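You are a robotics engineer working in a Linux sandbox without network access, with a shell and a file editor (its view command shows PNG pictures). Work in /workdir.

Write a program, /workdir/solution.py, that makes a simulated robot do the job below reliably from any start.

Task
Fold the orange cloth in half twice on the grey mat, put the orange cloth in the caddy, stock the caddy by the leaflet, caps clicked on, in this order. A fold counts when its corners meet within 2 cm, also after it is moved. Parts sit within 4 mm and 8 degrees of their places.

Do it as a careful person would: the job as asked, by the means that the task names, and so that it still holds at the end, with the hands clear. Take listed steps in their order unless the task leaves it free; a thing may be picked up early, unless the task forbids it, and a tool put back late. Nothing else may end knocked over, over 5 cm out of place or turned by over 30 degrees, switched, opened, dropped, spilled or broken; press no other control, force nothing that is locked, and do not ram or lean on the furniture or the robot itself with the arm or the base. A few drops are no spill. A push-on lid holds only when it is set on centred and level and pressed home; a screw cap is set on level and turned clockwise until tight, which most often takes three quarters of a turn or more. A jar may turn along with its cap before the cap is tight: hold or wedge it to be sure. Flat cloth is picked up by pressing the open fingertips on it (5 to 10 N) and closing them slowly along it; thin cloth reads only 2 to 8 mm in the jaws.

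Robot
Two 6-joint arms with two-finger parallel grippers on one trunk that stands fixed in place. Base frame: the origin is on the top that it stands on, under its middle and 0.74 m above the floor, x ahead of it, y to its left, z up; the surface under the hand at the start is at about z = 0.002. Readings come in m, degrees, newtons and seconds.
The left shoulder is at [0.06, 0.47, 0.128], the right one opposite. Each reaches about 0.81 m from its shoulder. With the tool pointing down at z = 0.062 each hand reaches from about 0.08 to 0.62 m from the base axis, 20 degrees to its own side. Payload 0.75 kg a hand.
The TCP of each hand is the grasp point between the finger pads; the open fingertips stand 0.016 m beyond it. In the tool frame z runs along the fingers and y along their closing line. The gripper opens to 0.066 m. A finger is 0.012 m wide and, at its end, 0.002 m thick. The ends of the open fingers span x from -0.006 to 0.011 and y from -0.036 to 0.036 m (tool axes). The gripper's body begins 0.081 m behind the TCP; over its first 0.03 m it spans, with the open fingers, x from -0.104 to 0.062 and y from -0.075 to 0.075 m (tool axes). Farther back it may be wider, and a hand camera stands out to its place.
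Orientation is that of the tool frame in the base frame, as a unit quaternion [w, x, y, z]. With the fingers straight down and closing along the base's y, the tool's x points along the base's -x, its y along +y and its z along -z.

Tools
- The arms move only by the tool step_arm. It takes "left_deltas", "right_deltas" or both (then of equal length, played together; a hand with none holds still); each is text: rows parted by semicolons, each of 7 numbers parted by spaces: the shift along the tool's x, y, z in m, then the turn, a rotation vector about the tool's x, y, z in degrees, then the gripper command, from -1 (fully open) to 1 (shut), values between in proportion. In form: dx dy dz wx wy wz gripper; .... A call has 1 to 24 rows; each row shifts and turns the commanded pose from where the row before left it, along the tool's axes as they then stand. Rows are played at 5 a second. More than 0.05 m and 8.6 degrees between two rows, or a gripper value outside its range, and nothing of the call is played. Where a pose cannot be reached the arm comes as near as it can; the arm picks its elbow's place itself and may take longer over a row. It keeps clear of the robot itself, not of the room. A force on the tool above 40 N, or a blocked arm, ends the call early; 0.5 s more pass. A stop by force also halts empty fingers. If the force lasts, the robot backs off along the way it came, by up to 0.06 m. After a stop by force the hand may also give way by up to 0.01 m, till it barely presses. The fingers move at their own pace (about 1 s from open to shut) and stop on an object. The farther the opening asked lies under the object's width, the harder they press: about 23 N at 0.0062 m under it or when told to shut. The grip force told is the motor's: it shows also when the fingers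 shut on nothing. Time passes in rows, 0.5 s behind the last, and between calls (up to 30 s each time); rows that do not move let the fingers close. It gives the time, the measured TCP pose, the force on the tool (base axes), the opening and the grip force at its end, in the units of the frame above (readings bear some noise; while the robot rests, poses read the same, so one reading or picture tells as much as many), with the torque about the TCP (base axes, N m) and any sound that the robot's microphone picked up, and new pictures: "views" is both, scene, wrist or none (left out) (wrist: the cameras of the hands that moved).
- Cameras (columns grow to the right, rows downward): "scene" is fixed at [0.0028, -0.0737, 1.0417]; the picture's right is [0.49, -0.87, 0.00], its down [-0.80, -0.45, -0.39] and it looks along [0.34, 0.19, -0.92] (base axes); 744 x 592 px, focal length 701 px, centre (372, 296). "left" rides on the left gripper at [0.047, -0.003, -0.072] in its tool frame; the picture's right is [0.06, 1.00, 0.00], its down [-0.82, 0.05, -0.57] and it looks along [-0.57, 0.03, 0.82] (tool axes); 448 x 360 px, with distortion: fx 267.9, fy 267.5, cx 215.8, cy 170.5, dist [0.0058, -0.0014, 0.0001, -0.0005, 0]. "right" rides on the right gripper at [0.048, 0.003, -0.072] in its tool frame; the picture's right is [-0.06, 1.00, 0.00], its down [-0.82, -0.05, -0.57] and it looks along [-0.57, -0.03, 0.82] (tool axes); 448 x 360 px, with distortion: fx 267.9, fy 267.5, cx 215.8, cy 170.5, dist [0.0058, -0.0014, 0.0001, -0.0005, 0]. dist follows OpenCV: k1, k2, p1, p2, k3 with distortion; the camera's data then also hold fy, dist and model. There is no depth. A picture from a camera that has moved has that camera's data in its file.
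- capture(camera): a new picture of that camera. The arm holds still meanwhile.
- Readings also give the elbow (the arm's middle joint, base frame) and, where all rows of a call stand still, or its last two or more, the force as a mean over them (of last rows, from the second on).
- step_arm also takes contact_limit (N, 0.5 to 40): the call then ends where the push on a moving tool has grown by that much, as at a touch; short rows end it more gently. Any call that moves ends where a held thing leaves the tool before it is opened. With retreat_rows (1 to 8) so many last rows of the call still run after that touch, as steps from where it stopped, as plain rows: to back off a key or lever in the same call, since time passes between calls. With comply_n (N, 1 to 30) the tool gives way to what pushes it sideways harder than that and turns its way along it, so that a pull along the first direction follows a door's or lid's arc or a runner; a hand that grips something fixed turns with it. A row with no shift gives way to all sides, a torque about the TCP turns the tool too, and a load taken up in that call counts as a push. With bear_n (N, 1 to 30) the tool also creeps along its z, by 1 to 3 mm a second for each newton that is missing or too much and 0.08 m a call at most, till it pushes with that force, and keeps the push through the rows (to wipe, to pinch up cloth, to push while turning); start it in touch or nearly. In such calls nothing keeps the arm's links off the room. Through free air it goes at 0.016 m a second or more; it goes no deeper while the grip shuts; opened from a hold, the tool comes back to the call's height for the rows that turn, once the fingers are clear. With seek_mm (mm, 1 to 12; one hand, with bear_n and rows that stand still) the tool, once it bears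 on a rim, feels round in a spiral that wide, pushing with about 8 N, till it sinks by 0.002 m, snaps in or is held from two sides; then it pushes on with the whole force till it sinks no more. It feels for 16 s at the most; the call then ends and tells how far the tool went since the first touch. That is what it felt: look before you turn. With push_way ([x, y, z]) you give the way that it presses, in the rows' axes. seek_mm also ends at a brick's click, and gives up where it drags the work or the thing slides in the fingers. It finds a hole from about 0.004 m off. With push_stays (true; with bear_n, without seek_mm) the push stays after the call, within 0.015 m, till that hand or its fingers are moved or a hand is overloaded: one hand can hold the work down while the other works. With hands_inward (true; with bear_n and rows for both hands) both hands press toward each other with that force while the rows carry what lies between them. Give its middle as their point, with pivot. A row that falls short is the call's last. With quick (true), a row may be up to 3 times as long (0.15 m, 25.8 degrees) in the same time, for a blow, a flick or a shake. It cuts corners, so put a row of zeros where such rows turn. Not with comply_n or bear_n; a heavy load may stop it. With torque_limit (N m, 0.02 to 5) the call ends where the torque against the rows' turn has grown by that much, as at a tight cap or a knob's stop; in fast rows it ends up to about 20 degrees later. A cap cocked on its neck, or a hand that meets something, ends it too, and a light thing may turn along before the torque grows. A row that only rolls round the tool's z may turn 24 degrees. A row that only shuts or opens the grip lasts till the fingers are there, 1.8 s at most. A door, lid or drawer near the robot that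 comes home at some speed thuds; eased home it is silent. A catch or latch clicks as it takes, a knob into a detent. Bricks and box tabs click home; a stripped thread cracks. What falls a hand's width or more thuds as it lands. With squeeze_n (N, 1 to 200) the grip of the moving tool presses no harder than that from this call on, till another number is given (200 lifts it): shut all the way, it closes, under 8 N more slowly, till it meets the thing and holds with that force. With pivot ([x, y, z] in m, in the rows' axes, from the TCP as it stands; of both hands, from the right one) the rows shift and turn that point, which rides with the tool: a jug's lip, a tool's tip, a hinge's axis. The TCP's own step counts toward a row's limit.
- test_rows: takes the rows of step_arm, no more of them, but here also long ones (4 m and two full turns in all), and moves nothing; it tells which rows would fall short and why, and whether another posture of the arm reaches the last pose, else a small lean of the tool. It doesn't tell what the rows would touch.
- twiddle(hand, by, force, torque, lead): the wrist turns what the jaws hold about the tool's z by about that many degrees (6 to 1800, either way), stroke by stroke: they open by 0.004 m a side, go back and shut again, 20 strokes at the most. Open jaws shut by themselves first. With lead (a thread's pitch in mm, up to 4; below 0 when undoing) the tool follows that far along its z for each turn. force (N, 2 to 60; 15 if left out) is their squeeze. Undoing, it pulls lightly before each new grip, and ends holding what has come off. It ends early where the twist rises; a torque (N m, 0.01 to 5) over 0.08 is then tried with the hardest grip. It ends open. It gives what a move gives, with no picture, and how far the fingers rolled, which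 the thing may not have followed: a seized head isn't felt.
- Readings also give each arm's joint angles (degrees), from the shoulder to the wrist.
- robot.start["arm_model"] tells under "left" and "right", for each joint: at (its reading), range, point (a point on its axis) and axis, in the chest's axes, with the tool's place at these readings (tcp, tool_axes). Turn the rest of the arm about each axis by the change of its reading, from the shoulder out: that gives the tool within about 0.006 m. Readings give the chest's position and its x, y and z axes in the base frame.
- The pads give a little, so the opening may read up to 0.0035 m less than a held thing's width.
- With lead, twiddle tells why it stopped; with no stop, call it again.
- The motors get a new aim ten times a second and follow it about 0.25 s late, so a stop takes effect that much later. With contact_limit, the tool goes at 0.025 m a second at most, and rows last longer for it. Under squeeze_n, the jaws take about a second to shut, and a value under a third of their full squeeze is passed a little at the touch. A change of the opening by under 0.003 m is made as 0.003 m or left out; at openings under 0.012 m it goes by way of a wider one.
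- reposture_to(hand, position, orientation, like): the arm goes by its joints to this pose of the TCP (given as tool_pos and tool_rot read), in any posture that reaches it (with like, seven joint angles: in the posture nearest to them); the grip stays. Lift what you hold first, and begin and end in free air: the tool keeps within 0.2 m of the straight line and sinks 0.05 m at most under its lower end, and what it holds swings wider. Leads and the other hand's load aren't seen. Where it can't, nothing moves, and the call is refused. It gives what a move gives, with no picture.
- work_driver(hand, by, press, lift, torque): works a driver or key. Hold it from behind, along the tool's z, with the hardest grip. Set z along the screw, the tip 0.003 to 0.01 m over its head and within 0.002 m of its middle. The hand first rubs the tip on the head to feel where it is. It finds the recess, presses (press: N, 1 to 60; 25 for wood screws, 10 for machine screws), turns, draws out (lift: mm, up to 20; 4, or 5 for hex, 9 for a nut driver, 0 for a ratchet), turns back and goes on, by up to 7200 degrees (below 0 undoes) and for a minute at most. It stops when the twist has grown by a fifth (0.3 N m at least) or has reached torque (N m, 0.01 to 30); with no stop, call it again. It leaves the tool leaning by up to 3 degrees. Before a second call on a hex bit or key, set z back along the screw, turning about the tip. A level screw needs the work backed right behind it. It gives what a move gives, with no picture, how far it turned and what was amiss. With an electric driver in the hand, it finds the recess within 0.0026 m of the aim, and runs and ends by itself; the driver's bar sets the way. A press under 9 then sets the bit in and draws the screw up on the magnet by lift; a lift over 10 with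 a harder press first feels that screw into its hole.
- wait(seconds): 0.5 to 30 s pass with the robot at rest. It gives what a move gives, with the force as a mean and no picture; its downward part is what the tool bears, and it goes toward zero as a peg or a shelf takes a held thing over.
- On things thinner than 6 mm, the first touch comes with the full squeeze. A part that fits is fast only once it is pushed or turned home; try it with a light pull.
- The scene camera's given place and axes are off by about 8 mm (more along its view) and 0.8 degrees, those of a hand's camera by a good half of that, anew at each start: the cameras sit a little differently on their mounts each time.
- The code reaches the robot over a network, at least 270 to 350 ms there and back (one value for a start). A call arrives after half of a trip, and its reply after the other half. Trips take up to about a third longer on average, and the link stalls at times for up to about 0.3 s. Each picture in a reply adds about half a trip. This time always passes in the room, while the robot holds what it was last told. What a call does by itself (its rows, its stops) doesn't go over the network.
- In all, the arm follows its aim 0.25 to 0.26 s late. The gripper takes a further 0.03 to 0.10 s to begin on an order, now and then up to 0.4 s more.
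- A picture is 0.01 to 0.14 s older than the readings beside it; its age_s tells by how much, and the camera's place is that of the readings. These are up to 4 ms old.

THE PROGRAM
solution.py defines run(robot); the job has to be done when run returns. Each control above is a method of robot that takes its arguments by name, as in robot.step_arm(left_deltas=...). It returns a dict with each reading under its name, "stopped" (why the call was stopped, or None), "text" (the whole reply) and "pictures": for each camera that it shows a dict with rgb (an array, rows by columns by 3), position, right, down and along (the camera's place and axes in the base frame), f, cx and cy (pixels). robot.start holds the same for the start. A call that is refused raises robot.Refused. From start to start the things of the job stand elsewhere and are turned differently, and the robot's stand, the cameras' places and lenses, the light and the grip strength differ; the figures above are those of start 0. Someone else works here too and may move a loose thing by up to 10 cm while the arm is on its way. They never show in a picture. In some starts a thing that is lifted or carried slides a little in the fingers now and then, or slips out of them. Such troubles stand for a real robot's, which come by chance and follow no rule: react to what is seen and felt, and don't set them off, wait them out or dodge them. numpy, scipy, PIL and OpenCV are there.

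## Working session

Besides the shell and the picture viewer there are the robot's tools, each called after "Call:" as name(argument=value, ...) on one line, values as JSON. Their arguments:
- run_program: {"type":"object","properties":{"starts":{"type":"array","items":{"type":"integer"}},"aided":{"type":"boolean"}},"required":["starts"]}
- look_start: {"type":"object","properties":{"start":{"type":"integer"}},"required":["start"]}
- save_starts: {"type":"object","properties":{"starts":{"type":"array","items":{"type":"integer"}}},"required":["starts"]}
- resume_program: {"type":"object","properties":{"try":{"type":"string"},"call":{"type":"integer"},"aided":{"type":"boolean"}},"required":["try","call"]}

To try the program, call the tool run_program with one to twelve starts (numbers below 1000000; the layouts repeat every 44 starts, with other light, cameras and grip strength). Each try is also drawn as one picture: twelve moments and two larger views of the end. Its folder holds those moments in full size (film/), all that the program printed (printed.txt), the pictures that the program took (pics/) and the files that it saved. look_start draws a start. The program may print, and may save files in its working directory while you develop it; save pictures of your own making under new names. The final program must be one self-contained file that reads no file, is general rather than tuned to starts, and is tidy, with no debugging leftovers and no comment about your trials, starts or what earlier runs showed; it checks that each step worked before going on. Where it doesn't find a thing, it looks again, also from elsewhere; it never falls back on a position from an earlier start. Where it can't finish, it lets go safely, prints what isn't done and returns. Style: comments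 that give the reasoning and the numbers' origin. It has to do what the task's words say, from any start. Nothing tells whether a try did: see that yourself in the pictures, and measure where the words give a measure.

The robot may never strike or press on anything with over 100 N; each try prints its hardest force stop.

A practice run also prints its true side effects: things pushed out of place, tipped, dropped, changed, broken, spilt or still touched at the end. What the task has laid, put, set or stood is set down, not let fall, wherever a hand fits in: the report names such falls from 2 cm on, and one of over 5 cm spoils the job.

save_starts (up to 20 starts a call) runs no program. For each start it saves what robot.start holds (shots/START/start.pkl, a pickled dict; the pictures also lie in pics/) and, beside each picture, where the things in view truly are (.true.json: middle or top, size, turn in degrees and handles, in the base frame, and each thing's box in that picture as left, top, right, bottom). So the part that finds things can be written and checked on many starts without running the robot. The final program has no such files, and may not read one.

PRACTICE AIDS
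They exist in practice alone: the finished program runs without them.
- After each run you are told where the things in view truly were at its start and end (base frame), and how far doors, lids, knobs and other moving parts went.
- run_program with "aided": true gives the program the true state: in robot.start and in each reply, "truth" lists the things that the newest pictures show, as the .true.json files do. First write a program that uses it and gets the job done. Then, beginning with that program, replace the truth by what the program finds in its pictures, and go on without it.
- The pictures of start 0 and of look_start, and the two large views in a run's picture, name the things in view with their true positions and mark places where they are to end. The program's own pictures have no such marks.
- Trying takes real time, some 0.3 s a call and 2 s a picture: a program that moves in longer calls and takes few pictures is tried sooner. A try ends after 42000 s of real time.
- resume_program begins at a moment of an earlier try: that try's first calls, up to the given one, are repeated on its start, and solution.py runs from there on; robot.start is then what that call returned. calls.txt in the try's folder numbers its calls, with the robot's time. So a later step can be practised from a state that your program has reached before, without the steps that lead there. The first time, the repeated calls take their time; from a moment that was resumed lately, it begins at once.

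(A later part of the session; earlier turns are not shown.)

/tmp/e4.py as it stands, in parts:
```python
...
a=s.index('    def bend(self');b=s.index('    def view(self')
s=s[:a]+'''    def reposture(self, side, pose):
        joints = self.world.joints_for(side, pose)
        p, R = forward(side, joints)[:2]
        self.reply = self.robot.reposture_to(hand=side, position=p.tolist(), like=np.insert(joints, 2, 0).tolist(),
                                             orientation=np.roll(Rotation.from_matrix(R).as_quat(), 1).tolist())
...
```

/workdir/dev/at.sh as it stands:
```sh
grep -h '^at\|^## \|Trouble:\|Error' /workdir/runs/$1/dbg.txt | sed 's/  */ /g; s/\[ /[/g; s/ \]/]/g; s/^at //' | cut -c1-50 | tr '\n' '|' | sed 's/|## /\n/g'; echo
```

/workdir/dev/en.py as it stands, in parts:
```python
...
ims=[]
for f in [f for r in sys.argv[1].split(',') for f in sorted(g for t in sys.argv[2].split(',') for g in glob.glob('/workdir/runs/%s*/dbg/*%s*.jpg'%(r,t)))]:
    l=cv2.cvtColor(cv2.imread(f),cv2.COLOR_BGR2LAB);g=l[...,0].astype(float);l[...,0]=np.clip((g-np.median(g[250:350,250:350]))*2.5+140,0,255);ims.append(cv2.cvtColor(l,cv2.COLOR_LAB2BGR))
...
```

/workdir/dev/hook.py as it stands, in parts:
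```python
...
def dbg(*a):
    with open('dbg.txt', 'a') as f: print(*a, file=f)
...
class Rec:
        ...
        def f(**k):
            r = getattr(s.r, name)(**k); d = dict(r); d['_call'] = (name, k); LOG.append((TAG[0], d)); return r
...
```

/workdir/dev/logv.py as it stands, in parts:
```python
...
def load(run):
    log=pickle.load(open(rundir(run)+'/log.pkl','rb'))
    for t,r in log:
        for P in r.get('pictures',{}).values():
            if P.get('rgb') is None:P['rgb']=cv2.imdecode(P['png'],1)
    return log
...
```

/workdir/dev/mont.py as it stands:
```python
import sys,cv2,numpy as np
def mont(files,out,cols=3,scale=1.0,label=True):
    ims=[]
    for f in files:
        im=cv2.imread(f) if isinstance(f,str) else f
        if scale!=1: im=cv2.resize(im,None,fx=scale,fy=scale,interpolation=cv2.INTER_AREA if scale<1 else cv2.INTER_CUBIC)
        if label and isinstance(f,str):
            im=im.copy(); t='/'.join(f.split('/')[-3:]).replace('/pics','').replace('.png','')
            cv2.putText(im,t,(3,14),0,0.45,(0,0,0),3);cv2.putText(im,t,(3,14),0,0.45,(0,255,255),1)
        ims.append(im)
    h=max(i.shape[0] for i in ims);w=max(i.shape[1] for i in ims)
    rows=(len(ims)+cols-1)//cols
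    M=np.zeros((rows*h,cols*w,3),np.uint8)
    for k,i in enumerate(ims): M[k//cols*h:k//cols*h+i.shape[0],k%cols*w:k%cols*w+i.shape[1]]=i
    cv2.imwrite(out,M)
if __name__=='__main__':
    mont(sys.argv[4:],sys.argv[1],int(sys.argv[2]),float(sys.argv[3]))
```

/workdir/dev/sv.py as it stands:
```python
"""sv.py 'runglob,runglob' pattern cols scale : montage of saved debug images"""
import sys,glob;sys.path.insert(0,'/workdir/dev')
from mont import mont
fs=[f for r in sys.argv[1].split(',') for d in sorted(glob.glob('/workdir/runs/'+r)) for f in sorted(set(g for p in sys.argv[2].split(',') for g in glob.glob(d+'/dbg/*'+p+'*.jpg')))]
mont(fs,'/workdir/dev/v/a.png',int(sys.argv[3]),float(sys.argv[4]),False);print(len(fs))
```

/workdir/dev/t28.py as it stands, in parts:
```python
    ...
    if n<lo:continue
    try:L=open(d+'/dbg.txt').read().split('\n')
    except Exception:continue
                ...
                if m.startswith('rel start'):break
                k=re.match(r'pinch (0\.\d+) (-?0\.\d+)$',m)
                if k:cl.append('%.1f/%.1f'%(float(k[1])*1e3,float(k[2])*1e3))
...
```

Call:
run_program(starts=[71,72,70,58,105,64,94,73], aided=true)

```text
start 71: the program ran to its end; ended at 337 s after 115 calls; force stops 0; side effects: none; picture: runs/169_start71/film.png
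truly, at the start (base frame, m): orange cloth middle [0.399, -0.179, 0.021], its own corners [[0.29, -0.17, 0.003], [0.356, -0.221, 0.003], [0.517, -0.229, 0.005], [0.423, -0.075, 0.005]], 31% lying open; caddy top [0.446, 0.15, 0.004], turned -90.0 degrees; white spray bottle middle [0.272, 0.295, 0.048], turned 31.0 degrees; red air blower middle [0.156, 0.067, 0.059], turned 109.0 degrees; yellow swab tube middle [0.194, 0.203, 0.039], turned 142.0 degrees; green putty pot middle [0.233, 0.03, 0.023], turned -34.0 degrees; blue bottle cap middle [0.443, 0.358, 0.015], turned 84.0 degrees; black tube cap middle [0.212, 0.356, 0.009], turned 93.0 degrees; green pot lid middle [0.438, 0.297, 0.008], turned -71.0 degrees; teal cleaning caddy middle [0.415, 0.15, 0.017], turned -90.0 degrees; leaflet middle [0.644, 0.235, 0.133], turned -90.0 degrees
truly, at the end (base frame, m): orange cloth middle [0.347, -0.08, 0.005], its own corners [[0.204, -0.13, 0.005], [0.477, -0.152, 0.005], [0.48, -0.157, 0.014], [0.204, -0.13, 0.003]], 50% lying open; grey mat top [0.375, -0.195, 0.002], turned -90.0 degrees; caddy top [0.446, 0.15, 0.004], turned -90.0 degrees; white spray bottle middle [0.272, 0.295, 0.048], turned 31.0 degrees; red air blower middle [0.156, 0.067, 0.059], turned 109.0 degrees; yellow swab tube middle [0.194, 0.203, 0.039], turned 142.0 degrees; green putty pot middle [0.224, 0.037, 0.022], turned -36.0 degrees; blue bottle cap middle [0.443, 0.358, 0.015], turned 84.0 degrees; black tube cap middle [0.212, 0.356, 0.009], turned 93.0 degrees; green pot lid middle [0.438, 0.297, 0.008], turned -71.0 degrees; teal cleaning caddy middle [0.415, 0.15, 0.017], turned -90.0 degrees; leaflet middle [0.644, 0.235, 0.133], turned -90.0 degrees; yellow data lead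 middle [0.33, -0.503, 0.002]
<run_path>.Trouble: the cloth does not lie as it should

start 72: the program ran to its end; ended at 509 s after 194 calls; force stops 0; side effects: none; picture: runs/169_start72/film.png
truly, at the start (base frame, m): orange cloth middle [0.42, -0.222, 0.02], its own corners [[0.317, -0.196, 0.006], [0.374, -0.253, 0.003], [0.51, -0.303, 0.005], [0.471, -0.116, 0.014]], 29% lying open; grey mat top [0.375, -0.145, 0.002], turned -90.0 degrees; caddy top [0.446, 0.2, 0.004], turned -90.0 degrees; white spray bottle middle [0.082, 0.113, 0.048], turned -115.0 degrees; red air blower middle [0.221, 0.18, 0.059], turned 69.0 degrees; yellow swab tube middle [0.444, 0.399, 0.039], turned 101.0 degrees; green putty pot middle [0.145, 0.134, 0.022], turned 16.0 degrees; blue bottle cap middle [0.386, 0.37, 0.015], turned -39.0 degrees; black tube cap middle [0.158, 0.359, 0.009], turned -80.0 degrees; green pot lid middle [0.115, 0.269, 0.008], turned 134.0 degrees; teal cleaning caddy middle [0.415, 0.2, 0.017], turned -90.0 degrees; leaflet middle [0.644, 0.285, 0.133], turned -90.0 degrees
truly, at the end (base frame, m): orange cloth middle [0.276, -0.044, 0.007], its own corners [[0.208, -0.098, 0.006], [0.195, -0.089, 0.009], [0.212, -0.119, 0.003], [0.207, -0.105, 0.003]], 28% lying open; grey mat top [0.375, -0.145, 0.002], turned -90.0 degrees; caddy top [0.446, 0.2, 0.004], turned -90.0 degrees; white spray bottle middle [0.082, 0.113, 0.048], turned -115.0 degrees; red air blower middle [0.221, 0.18, 0.059], turned 69.0 degrees; yellow swab tube middle [0.444, 0.399, 0.039], turned 101.0 degrees; green putty pot middle [0.145, 0.134, 0.022], turned 16.0 degrees; blue bottle cap middle [0.386, 0.37, 0.015], turned -39.0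 degrees; black tube cap middle [0.158, 0.359, 0.009], turned -80.0 degrees; green pot lid middle [0.115, 0.269, 0.008], turned 134.0 degrees; teal cleaning caddy middle [0.415, 0.2, 0.017], turned -90.0 degrees; leaflet middle [0.644, 0.285, 0.133], turned -90.0 degrees; yellow data lead middle [0.33, -0.453, 0.002]; red data lead middle [0.233, -0.453, 0.002]; blue data lead middle [0.427, -0.453, 0.002]
<run_path>.Trouble: the cloth does not lie as it should

start 70: the program ran to its end; ended at 564 s after 200 calls; force stops 0; side effects: none; picture: runs/169_start70/film.png
truly, at the start (base frame, m): orange cloth middle [0.41, -0.164, 0.02], its own corners [[0.296, -0.158, 0.006], [0.368, -0.199, 0.003], [0.502, -0.23, 0.005], [0.457, -0.039, 0.004]], 33% lying open; grey mat top [0.375, -0.145, 0.002], turned -90.0 degrees; caddy top [0.446, 0.2, 0.004], turned -90.0 degrees; white spray bottle middle [0.21, 0.31, 0.048], turned -156.0 degrees; red air blower middle [0.145, 0.14, 0.059], turned -133.0 degrees; yellow swab tube middle [0.031, 0.17, 0.039], turned 147.0 degrees; green putty pot middle [0.238, 0.153, 0.022], turned 71.0 degrees; blue bottle cap middle [0.507, 0.447, 0.015], turned -132.0 degrees; black tube cap middle [0.127, 0.273, 0.009], turned 101.0 degrees; green pot lid middle [0.244, 0.389, 0.008], turned 141.0 degrees; teal cleaning caddy middle [0.415, 0.2, 0.017], turned -90.0 degrees; leaflet middle [0.646, 0.281, 0.133], turned -90.0 degrees
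truly, at the end (base frame, m): orange cloth middle [0.345, -0.05, 0.005], its own corners [[0.476, -0.124, 0.01], [0.472, -0.125, 0.01], [0.199, -0.101, 0.003], [0.2, -0.097, 0.005]], 49% lying open; grey mat top [0.375, -0.145, 0.002], turned -90.0 degrees; caddy top [0.446, 0.2, 0.004], turned -90.0 degrees; white spray bottle middle [0.21, 0.31, 0.048], turned -156.0 degrees; red air blower middle [0.145, 0.14, 0.059], turned -133.0 degrees; yellow swab tube middle [0.031, 0.17, 0.039], turned 147.0 degrees; green putty pot middle [0.238, 0.153, 0.022], turned 71.0 degrees; blue bottle cap middle [0.507, 0.447, 0.015], turned -132.0 degrees; black tube cap middle [0.127, 0.273, 0.009], turned 101.0 degrees; green pot lid middle [0.244, 0.389, 0.008], turned 141.0 degrees; teal cleaning caddy middle [0.415, 0.2, 0.017], turned -90.0 degrees; leaflet middle [0.646, 0.281, 0.133], turned -90.0 degrees; yellow data lead middle [0.33, -0.453, 0.002]; red data lead middle [0.233, -0.453, 0.002]; blue data lead middle [0.427, -0.453, 0.002]
<run_path>.Trouble: the cloth does not lie as it should

start 58: the program ran to its end; ended at 512 s after 202 calls; force stops 0; side effects: none; picture: runs/169_start58/film.png
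truly, at the start (base frame, m): orange cloth middle [0.43, -0.206, 0.019], its own corners [[0.321, -0.177, 0.003], [0.379, -0.245, 0.003], [0.508, -0.305, 0.003], [0.496, -0.087, 0.004]], 39% lying open; grey mat top [0.375, -0.145, 0.002], turned -90.0 degrees; caddy top [0.391, 0.095, 0.006], turned 175.0 degrees; white spray bottle middle [0.225, 0.374, 0.048], turned 158.0 degrees; red air blower middle [0.207, 0.256, 0.059], turned -168.0 degrees; yellow swab tube middle [0.145, 0.233, 0.039], turned -52.0 degrees; green putty pot middle [0.122, 0.07, 0.022], turned -161.0 degrees; blue bottle cap middle [0.506, 0.376, 0.015], turned -136.0 degrees; black tube cap middle [0.437, 0.395, 0.009], turned -132.0 degrees; green pot lid middle [0.277, 0.302, 0.008], turned -104.0 degrees; teal cleaning caddy middle [0.394, 0.126, 0.018], turned 175.0 degrees; leaflet middle [0.644, 0.285, 0.133], turned -90.0 degrees
truly, at the end (base frame, m): orange cloth middle [0.264, -0.138, 0.007], its own corners [[0.201, -0.191, 0.006], [0.184, -0.188, 0.008], [0.205, -0.218, 0.006], [0.205, -0.198, 0.003]], 28% lying open; grey mat top [0.375, -0.145, 0.002], turned -90.0 degrees; caddy top [0.391, 0.095, 0.006], turned 175.0 degrees; white spray bottle middle [0.225, 0.374, 0.048], turned 158.0 degrees; red air blower middle [0.207, 0.256, 0.059], turned -168.0 degrees; yellow swab tube middle [0.145, 0.233, 0.039], turned -52.0 degrees; green putty pot middle [0.122, 0.07, 0.022], turned -161.0 degrees; blue bottle cap middle [0.506, 0.376, 0.015], turned -136.0 degrees; black tube cap middle [0.437, 0.395, 0.009], turned -132.0 degrees; green pot lid middle [0.277, 0.302, 0.008], turned -104.0 degrees; teal cleaning caddy middle [0.394, 0.126, 0.018], turned 175.0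 degrees; yellow data lead middle [0.33, -0.453, 0.002]; red data lead middle [0.233, -0.453, 0.002]; leaflet middle [0.644, 0.285, 0.133], turned -90.0 degrees; blue data lead middle [0.427, -0.453, 0.002]; yellow data plug middle [0.306, -0.545, 0.004], turned 90.0 degrees
<run_path>.Trouble: the cloth does not lie as it should

start 105: the program ran to its end; ended at 459 s after 163 calls; force stops 0; side effects: none; picture: runs/169_start105/film.png
truly, at the start (base frame, m): orange cloth middle [0.431, -0.144, 0.02], its own corners [[0.322, -0.104, 0.007], [0.384, -0.17, 0.003], [0.5, -0.24, 0.006], [0.483, -0.031, 0.004]], 35% lying open; grey mat top [0.375, -0.095, 0.002], turned -90.0 degrees; caddy top [0.446, 0.25, 0.004], turned -90.0 degrees; white spray bottle middle [0.24, 0.187, 0.048], turned -80.0 degrees; red air blower middle [0.48, 0.435, 0.059], turned -172.0 degrees; yellow swab tube middle [0.109, 0.022, 0.039], turned 126.0 degrees; green putty pot middle [0.256, 0.382, 0.022], turned 5.0 degrees; blue bottle cap middle [0.481, 0.493, 0.015], turned -103.0 degrees; black tube cap middle [0.356, 0.419, 0.009], turned -126.0 degrees; green pot lid middle [0.165, 0.356, 0.008], turned -104.0 degrees; teal cleaning caddy middle [0.415, 0.25, 0.017], turned -90.0 degrees; leaflet middle [0.644, 0.335, 0.133], turned -90.0 degrees
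truly, at the end (base frame, m): orange cloth middle [0.351, -0.046, 0.006], its own corners [[0.487, -0.111, 0.009], [0.488, -0.11, 0.007], [0.21, -0.107, 0.003], [0.211, -0.106, 0.01]], 47% lying open; grey mat top [0.375, -0.095, 0.002], turned -90.0 degrees; caddy top [0.446, 0.25, 0.004], turned -90.0 degrees; white spray bottle middle [0.24, 0.187, 0.048], turned -80.0 degrees; red air blower middle [0.48, 0.435, 0.059], turned -172.0 degrees; yellow swab tube middle [0.109, 0.022, 0.039], turned 126.0 degrees; green putty pot middle [0.256, 0.382, 0.022], turned 5.0 degrees; blue bottle cap middle [0.481, 0.493, 0.015], turned -103.0 degrees; black tube cap middle [0.356, 0.419, 0.009], turned -126.0 degrees; green pot lid middle [0.165, 0.356, 0.008], turned -104.0 degrees; teal cleaning caddy middle [0.415, 0.25, 0.017], turned -90.0 degrees; yellow data lead middle [0.33, -0.403, 0.002]; red data lead middle [0.233, -0.403, 0.002]; leaflet middle [0.644, 0.335, 0.133], turned -90.0 degrees; blue data lead middle [0.427, -0.403, 0.002]
<run_path>.Trouble: the cloth does not lie as it should

start 64: the program ran to its end; ended at 609 s after 236 calls; force stops 0; side effects: none; picture: runs/169_start64/film.png
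truly, at the start (base frame, m): orange cloth middle [0.406, -0.162, 0.02], its own corners [[0.323, -0.11, 0.014], [0.352, -0.193, 0.003], [0.465, -0.26, 0.003], [0.397, -0.066, 0.013]], 24% lying open; grey mat top [0.375, -0.145, 0.002], turned -90.0 degrees; caddy top [0.378, 0.129, 0.005], turned 176.0 degrees; white spray bottle middle [0.226, 0.288, 0.048], turned -45.0 degrees; red air blower middle [0.444, 0.436, 0.059], turned -68.0 degrees; yellow swab tube middle [0.158, 0.289, 0.039], turned -140.0 degrees; green putty pot middle [0.235, 0.105, 0.022], turned -75.0 degrees; blue bottle cap middle [0.382, 0.44, 0.015], turned -82.0 degrees; black tube cap middle [0.262, 0.422, 0.009], turned -176.0 degrees; green pot lid middle [0.126, 0.128, 0.008], turned 170.0 degrees; teal cleaning caddy middle [0.38, 0.16, 0.018], turned 176.0 degrees; leaflet middle [0.632, 0.334, 0.133], turned -88.0 degrees
truly, at the end (base frame, m): orange cloth middle [0.382, 0.148, 0.011], its own corners [[0.323, 0.075, 0.011], [0.321, 0.09, 0.016], [0.337, 0.069, 0.017], [0.323, 0.071, 0.008]], 26% lying open; grey mat top [0.375, -0.145, 0.002], turned -90.0 degrees; caddy top [0.378, 0.129, 0.005], turned 176.0 degrees; white spray bottle middle [0.226, 0.288, 0.048], turned -45.0 degrees; red air blower middle [0.444, 0.436, 0.059], turned -68.0 degrees; yellow swab tube middle [0.158, 0.289, 0.039], turned -140.0 degrees; green putty pot middle [0.235, 0.105, 0.022], turned -75.0 degrees; blue bottle cap middle [0.382, 0.44, 0.015], turned -82.0 degrees; black tube cap middle [0.262, 0.422, 0.009], turned -176.0 degrees; green pot lid middle [0.126, 0.128, 0.008], turned 170.0 degrees; teal cleaning caddy middle [0.38, 0.16, 0.018], turned 176.0 degrees; red data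 lead middle [0.233, -0.453, 0.002]; yellow data lead middle [0.33, -0.453, 0.002]; red data plug middle [0.257, -0.545, 0.004], turned 90.0 degrees; yellow data plug middle [0.306, -0.545, 0.004], turned 90.0 degrees; yellow data plug middle [0.354, -0.545, 0.004], turned 90.0 degrees

start 94: the program ran to its end; ended at 673 s after 258 calls; force stops 0; side effects: none; picture: runs/169_start94/film.png
truly, at the start (base frame, m): orange cloth middle [0.42, -0.181, 0.022], its own corners [[0.317, -0.162, 0.005], [0.371, -0.217, 0.003], [0.516, -0.264, 0.003], [0.473, -0.078, 0.012]], 29% lying open; grey mat top [0.375, -0.145, 0.002], turned -90.0 degrees; caddy top [0.446, 0.2, 0.004], turned -90.0 degrees; white spray bottle middle [0.336, 0.458, 0.048], turned -20.0 degrees; yellow swab tube middle [0.244, 0.17, 0.039], turned -6.0 degrees; green putty pot middle [0.26, 0.397, 0.022], turned -80.0 degrees; blue bottle cap middle [0.395, 0.348, 0.015], turned -147.0 degrees; black tube cap middle [0.32, 0.375, 0.009], turned 156.0 degrees; green pot lid middle [0.157, 0.254, 0.008], turned 107.0 degrees; teal cleaning caddy middle [0.415, 0.2, 0.017], turned -90.0 degrees; leaflet middle [0.644, 0.285, 0.133], turned -90.0 degrees
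truly, at the end (base frame, m): orange cloth middle [0.455, 0.213, 0.009], its own corners [[0.405, 0.137, 0.005], [0.405, 0.135, 0.015], [0.401, 0.137, 0.011], [0.4, 0.139, 0.007]], 25% lying open; caddy top [0.446, 0.2, 0.004], turned -90.0 degrees; white spray bottle middle [0.336, 0.458, 0.048], turned -20.0 degrees; red air blower middle [0.099, 0.003, 0.059], turned 16.0 degrees; yellow swab tube middle [0.244, 0.17, 0.039], turned -6.0 degrees; green putty pot middle [0.26, 0.397, 0.022], turned -80.0 degrees; blue bottle cap middle [0.395, 0.348, 0.015], turned -147.0 degrees; black tube cap middle [0.32, 0.375, 0.009], turned 156.0 degrees; green pot lid middle [0.157, 0.254, 0.008], turned 107.0 degrees; leaflet middle [0.644, 0.285, 0.133], turned -90.0 degrees; teal cleaning caddy middle [0.415, 0.2, 0.017], turned -90.0 degrees; yellow data lead middle [0.33, -0.453, 0.002]; red data lead middle [0.233, -0.453, 0.002]; yellow data plug middle [0.306, -0.545, 0.004], turned 90.0 degrees; red data plug middle [0.257, -0.545, 0.004], turned 90.0 degrees; yellow data plug middle [0.354, -0.545, 0.004], turned 90.0 degrees

start 73: the program ran to its end; ended at 613 s after 234 calls; force stops 0; side effects: none; picture: runs/169_start73/film.png
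truly, at the start (base frame, m): orange cloth middle [0.435, -0.134, 0.019], its own corners [[0.32, -0.126, 0.003], [0.383, -0.17, 0.003], [0.484, -0.237, 0.003], [0.503, -0.011, 0.004]], 41% lying open; white spray bottle middle [0.097, 0.248, 0.048], turned -63.0 degrees; red air blower middle [0.238, 0.086, 0.059], turned 36.0 degrees; yellow swab tube middle [0.18, 0.255, 0.039], turned 149.0 degrees; green putty pot middle [0.167, 0.11, 0.022], turned 8.0 degrees; blue bottle cap middle [0.445, 0.49, 0.015], turned -136.0 degrees; black tube cap middle [0.406, 0.35, 0.009], turned 55.0 degrees; green pot lid middle [0.495, 0.36, 0.008], turned -22.0 degrees; teal cleaning caddy middle [0.415, 0.2, 0.017], turned -90.0 degrees; leaflet middle [0.644, 0.285, 0.133], turned -90.0 degrees
truly, at the end (base frame, m): orange cloth middle [0.446, 0.217, 0.008], its own corners [[0.392, 0.141, 0.01], [0.399, 0.138, 0.011], [0.39, 0.142, 0.005], [0.388, 0.148, 0.009]], 26% lying open; grey mat top [0.375, -0.145, 0.002], turned -90.0 degrees; caddy top [0.446, 0.2, 0.004], turned -90.0 degrees; white spray bottle middle [0.097, 0.248, 0.048], turned -63.0 degrees; red air blower middle [0.238, 0.086, 0.059], turned 36.0 degrees; yellow swab tube middle [0.18, 0.255, 0.039], turned 149.0 degrees; green putty pot middle [0.167, 0.11, 0.022], turned 8.0 degrees; blue bottle cap middle [0.445, 0.49, 0.015], turned -136.0 degrees; black tube cap middle [0.406, 0.35, 0.009], turned 55.0 degrees; green pot lid middle [0.495, 0.36, 0.008], turned -22.0 degrees; leaflet middle [0.644, 0.285, 0.133], turned -90.0 degrees; teal cleaning caddy middle [0.415, 0.2, 0.017], turned -90.0 degrees; red data lead middle [0.233, -0.453, 0.002]; yellow data lead middle [0.33, -0.453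, 0.002]; red data plug middle [0.257, -0.545, 0.004], turned 90.0 degrees; yellow data plug middle [0.306, -0.545, 0.004], turned 90.0 degrees
```

```bash
cd /workdir; cat > dev/r.py <<'E'
"""r.py run : offsets of the layers, stroke by stroke"""
import glob,re,sys,numpy as np,ast
for d in sorted(glob.glob('/workdir/runs/%s*'%sys.argv[1])):
    out=[]
    for l in open(d+'/dbg.txt'):
        w=l.split()
        if l.startswith('rel'):
            r=np.array(ast.literal_eval(l[l.index('[['):l.index(']]')+2]));f=lambda a:','.join(map(str,a[:2]))
            if w[1] in('start','far','near','mid'):out.append('%s:%s|%s'%(w[1][0],f(r[0]-r[1]),f(r[3]-r[2])))
            elif w[1] in('laid','patted','stroked'):out.append('%s:%s/%s'%(w[1][0].upper(),f(r[0]-r[2]),f(r[1]-r[2])))
        k=re.match(r'pinch (0\.\d+) (-?0\.\d+)$',l)
        if k:out.append('c%.1f/%.1f'%(float(k[1])*1e3,float(k[2])*1e3))
        k=re.match(r'sheet (strip|packet|tray) (\S+) (\[.*\]) MIS (\d+).*fur (\d+)',l)
        if k:out.append('\n   %s %s %s M%s f%s'%(k[1][0].upper(),k[2][1:],k[3].replace(' ',''),k[4],k[5]))
        if l.startswith(('## STOP','## MISS','## GONE')):out.append(l[3:30].strip())
    print(d.split('start')[-1]+':',' '.join(out).strip())
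E
python dev/r.py 169; python dev/sv.py '169*' S_strip 6 .5
```

```text
105: S .563 [156,281,152,279][0,4,5,1] M27 f721 s:-13,-1|-28,1 f:-1,-5|-27,0 n:-1,0|1,3 n:1,0|-2,1 
   S .510 [143,282,136,283][2,4,4,5] M7 f395 s:2,-1|-2,1 
   P .503 [143,282,135,283][1,4,4,20] M278 f601
58: S .551 [150,286,149,281][2,11,12,3] M21 f114 s:-20,7|-14,-7 f:-4,-7|-15,-9 n:-4,-7|-5,5 f:-7,-1|-4,4 f:-4,-3|-3,3 
   S .517 [142,281,141,282][1,6,6,1] M8 f0 s:-4,-3|-3,3 c2.2/1.6 c2.2/2.4 L:-3,-3/19,26 P:-3,-2/22,26 S:-8,-22/20,1 
   P .294 [161,151,144,148][9,18,2,5] M36 f200
64: S .557 [151,281,152,283][2,4,3,1] M25 f190 s:-25,-2|-22,-1 f:3,-8|-17,-7 n:3,-8|-3,1 f:-5,3|-3,2 
   S .522 [141,284,140,283][2,5,6,0] M6 f0 s:-5,3|-2,2 c2.2/2.2 L:-7,20/16,26 P:-6,19/17,26 S:-7,8/15,13 S:-8,6/15,11 S:-9,4/14,9 S:-9,4/14,8 
   P .273 [156,139,141,141][1,5,4,2] M23 f0 
   T .263 [156,143,134,141][10,5,7,3] M26 f29
70: S .570 [152,281,157,284][2,3,8,2] M25 f157 s:-17,7|-25,0 f:-4,-2|-26,0 n:-3,4|3,3 n:-2,4|-2,0 
   S .526 [137,284,145,284][5,4,6,2] M4 f118 s:-2,4|-2,0 
   P .516 [142,283,136,286][1,4,6,5] M278 f49 s:-2,4|-3,0 
   P .511 [144,281,134,288][1,3,5,9] M278 f397 s:-2,4|-3,1 
   P .507 [144,280,132,287][0,4,4,11] M278 f602
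71: S .549 [147,285,155,275][5,8,11,0] M19 f333 s:-12,-4|-19,-2 f:-4,-5|-18,-3 n:-4,-3|0,0 
   S .520 [135,283,150,278][3,5,10,6] M10 f145
72: S .559 [154,284,149,280][1,7,3,1] M22 f309 s:-20,-1|-22,-2 f:-2,-5|-15,-5 n:-2,-5|-5,0 
   S .523 [143,283,140,281][1,4,3,1] M7 f0 s:-3,-4|-5,1 c2.4/2.5 L:-13,-9/12,12 P:-13,-10/13,12 S:-15,-11/13,9 S:-15,-12/14,6 S:-15,-12/13,6 S:-15,-13/14,6 
   P .289 [155,154,144,144][2,16,4,2] M34 f674
73: S .558 [149,281,154,284][1,6,5,2] M19 f159 s:-19,3|-17,8 f:-4,-5|-16,6 n:0,-1|0,1 
   S .519 [138,282,143,284][1,7,3,2] M5 f77 s:1,-1|-1,1 c2.1/2.3 L:8,12/8,14 P:9,12/9,14 S:8,9/9,11 S:8,9/9,11 S:8,5/9,10 S:9,5/10,9 
   P .276 [142,142,148,145][2,2,4,7] M15 f0 
   T .262 [149,141,138,141][3,9,2,10] M14 f0
94: S .566 [150,284,155,284][2,3,6,2] M24 f397 s:-24,4|-21,4 f:-4,-5|-20,2 n:0,-1|-1,-1 
   S .519 [137,284,143,283][1,3,2,1] M9 f16 s:0,-1|-1,-1 c2.2/2.6 L:1,10/2,12 P:1,9/3,12 S:2,3/2,4 S:2,0/3,1 S:2,-1/3,0 
   P .270 [142,143,146,140][3,3,4,2] M9 f0 
   T .256 [142,139,140,143][4,2,4,17] M10 f0
16
```

View /workdir/dev/v/a.png

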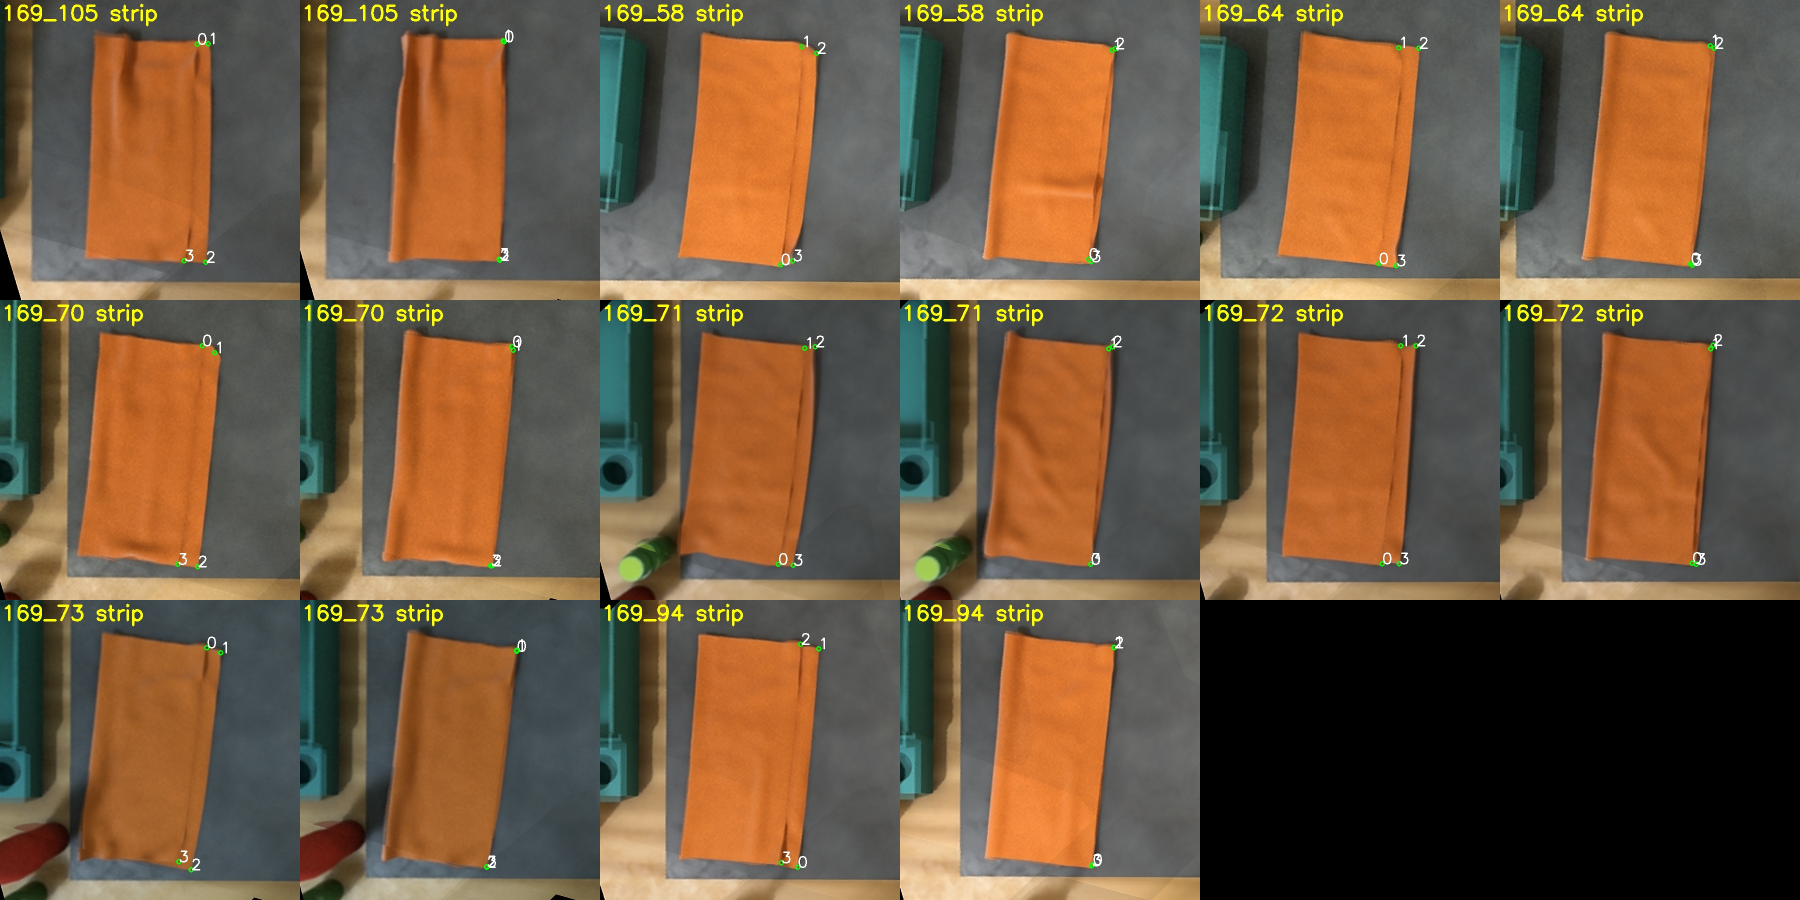

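```bash
cd /workdir; for s in 58 64 72 73 94; do echo $s; grep "^rel" runs/169_start$s/dbg.txt | grep -B1 -A3 "rel wall" | cut -c5- | sed 's/, /,/g'; done; grep -A12 "^theta" runs/169_start70/dbg.txt | tail -14 | cut -c1-140; python dev/sv.py '169*' T_down 6 .5
```

```text
58
64
72
73
94
--
theta [-6, 25, -15] 11/-34 4/-34 -3/-33 -7/-33 -8/-32 -8/-32 R 39/-4
plan [{'l': [485, -8, -7, 25, -15]}]
187  532 r n24 [ 0.4616 -0.144   0.1776] e [-1.9 -1.7 -0.  -0.2  0.5  0. ] F [-8.4, -4.2, -2.6] op 0.0597 0.1  
188  533 r n2 [ 0.4686 -0.1441  0.1756] e [-1.9 -0.6  0.  -0.5  0.3 -0.2] F [-10.1, -5.6, -3.3] op 0.0597 0.1  
189  538 l n19 [ 0.4881 -0.0084  0.0637] e [ 3.2 -0.1  4.6  0.1  0.  -0. ] F [1.1, -1.8, 1.6] op 0.0258 0.0  
still 132 132
190  540 l n6 [ 0.4845 -0.0096  0.0217] e [-0.4 -1.3  0.6  0.  -0.1 -0.1] F [1.3, -1.2, 2.7] op 0.0258 0.0  
191  541 l n2 [ 0.4845 -0.0087  0.0167] e [-0.4 -0.3 -0.4  0.  -0.1 -0. ] F [0.8, -1.6, 2.9] op 0.0258 0.0  
192  543 l n2 [ 0.4844 -0.0084  0.0132] e [-0.5  0.   0.1 -0.2  0.2  0.1] F [0.8, -1.9, 1.6] op 0.0258 0.0  
193  544 l n5 [ 0.4848 -0.0095  0.0103] e [ 0.4 -1.1 -2.9 -0.2 -0.  -0.3] F [-3.6, 2.9, 9.0] op 0.0258 0.3 {'squeeze_n': 200, 'bear_n': 3, '
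194  546 l n4 [ 0.4862 -0.0175  0.0086] e [ 3.1  5.8 -1.7  0.5 -0.1  0.5] F [-6.8, 9.2, 3.8] op 0.0132 0.4 {'squeeze_n': 200, 'bear_n': 3, '
195  548 l n1 [ 0.4868 -0.0182  0.0077] e [ 0.6 -0.7 -0.9  0.  -0.  -0.1] F [-6.2, 9.0, 4.9] op 0.0 25.8 {'squeeze_n': 20, 'bear_n': 3, 'pus
196  550 l n2 [ 0.4836 -0.0255  0.0104] e [-3.3 -7.   2.6 -0.8 -0.4 -0.7] F [-3.6, 3.0, 3.9] op 0.0255 0.2  
6
```

View /workdir/dev/v/a.png

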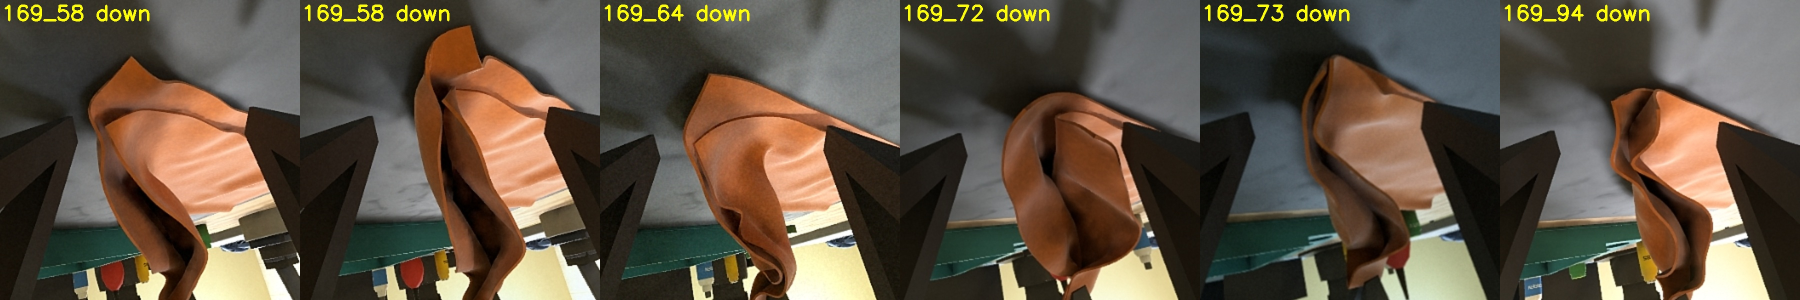

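```bash
cd /workdir; cat > dev/t33.py <<'E'
import sys,glob,pickle,cv2,numpy as np;sys.path.insert(0,'dev')
from mont import mont
ims=[]
for d in sorted(glob.glob('runs/%s*'%sys.argv[1])):
    L=pickle.load(open(d+'/log.pkl','rb'));E=[(i,r) for i,(t,r) in enumerate(L) if '_end' in r];row=[]
    far=[x for x in E if x[1]['_end'][0]=='far']
    for i,r in far[:3]+far[-3:]:
        im=cv2.imdecode(r['pictures']['right']['png'],1)[110:310,70:370];cv2.putText(im,d.split('start')[1]+' %d'%i,(2,14),0,.5,(0,255,255),1);ims.append(im)
mont(ims,'dev/v/a.png',6,1,False)
E
python dev/t33.py 169; for s in 58 64 72 73 94 105; do echo $s $(grep -h "squeeze_n': 200, 'bear_n': 3\|squeeze_n': 20, 'bear_n': 3" runs/169_start$s/dbg.txt | sed 's/.*n[0-9] \[\(.*\)\] e.*/\1;/' | head -3); done;  for s in 157_start58 157_start64 157_start67 166_start31; do echo $s $(grep -h "squeeze_n': 200, 'bear_n': 3\|squeeze_n': 20, 'bear_n': 3" runs/$s/dbg.txt | sed 's/.*n[0-9] \[\(.*\)\] e.*/\1;/' | head -3); done
```

```text
58 0.4771 -0.0951 0.0066; 0.4775 -0.1059 0.0043; 0.4719 -0.111 0.0053;
64 0.4747 -0.0572 0.0073; 0.4767 -0.0664 0.0053; 0.4771 -0.0701 0.0086;
72 0.4859 0.0054 0.01 ; 0.4875 -0.0042 0.0083; 0.4873 -0.0073 0.0078;
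73 0.4815 0.0052 0.0098; 0.4833 -0.0029 0.008 ; 0.4827 -0.0075 0.0093;
94 0.4763 0.0016 0.009 ; 0.4772 -0.0096 0.0073; 0.4779 -0.0129 0.0068;
105 0.4885 0.0096 0.0107; 0.4912 0.0023 0.009 ; 0.4917 0.0014 0.0084;
157_start58 0.4747 -0.0827 0.0056; 0.475 -0.0935 0.0056; 0.4745 -0.0951 0.0053;
157_start64 0.478 -0.03 0.014; 0.4806 -0.0404 0.0052; 0.4806 -0.042 0.0052;
157_start67 0.4822 -0.0179 0.0093; 0.4838 -0.0285 0.008 ; 0.4864 -0.0296 0.0085;
166_start31 0.4839 0.018 0.0088; 0.4853 0.0085 0.0074; 0.4865 0.0077 0.0082;
```

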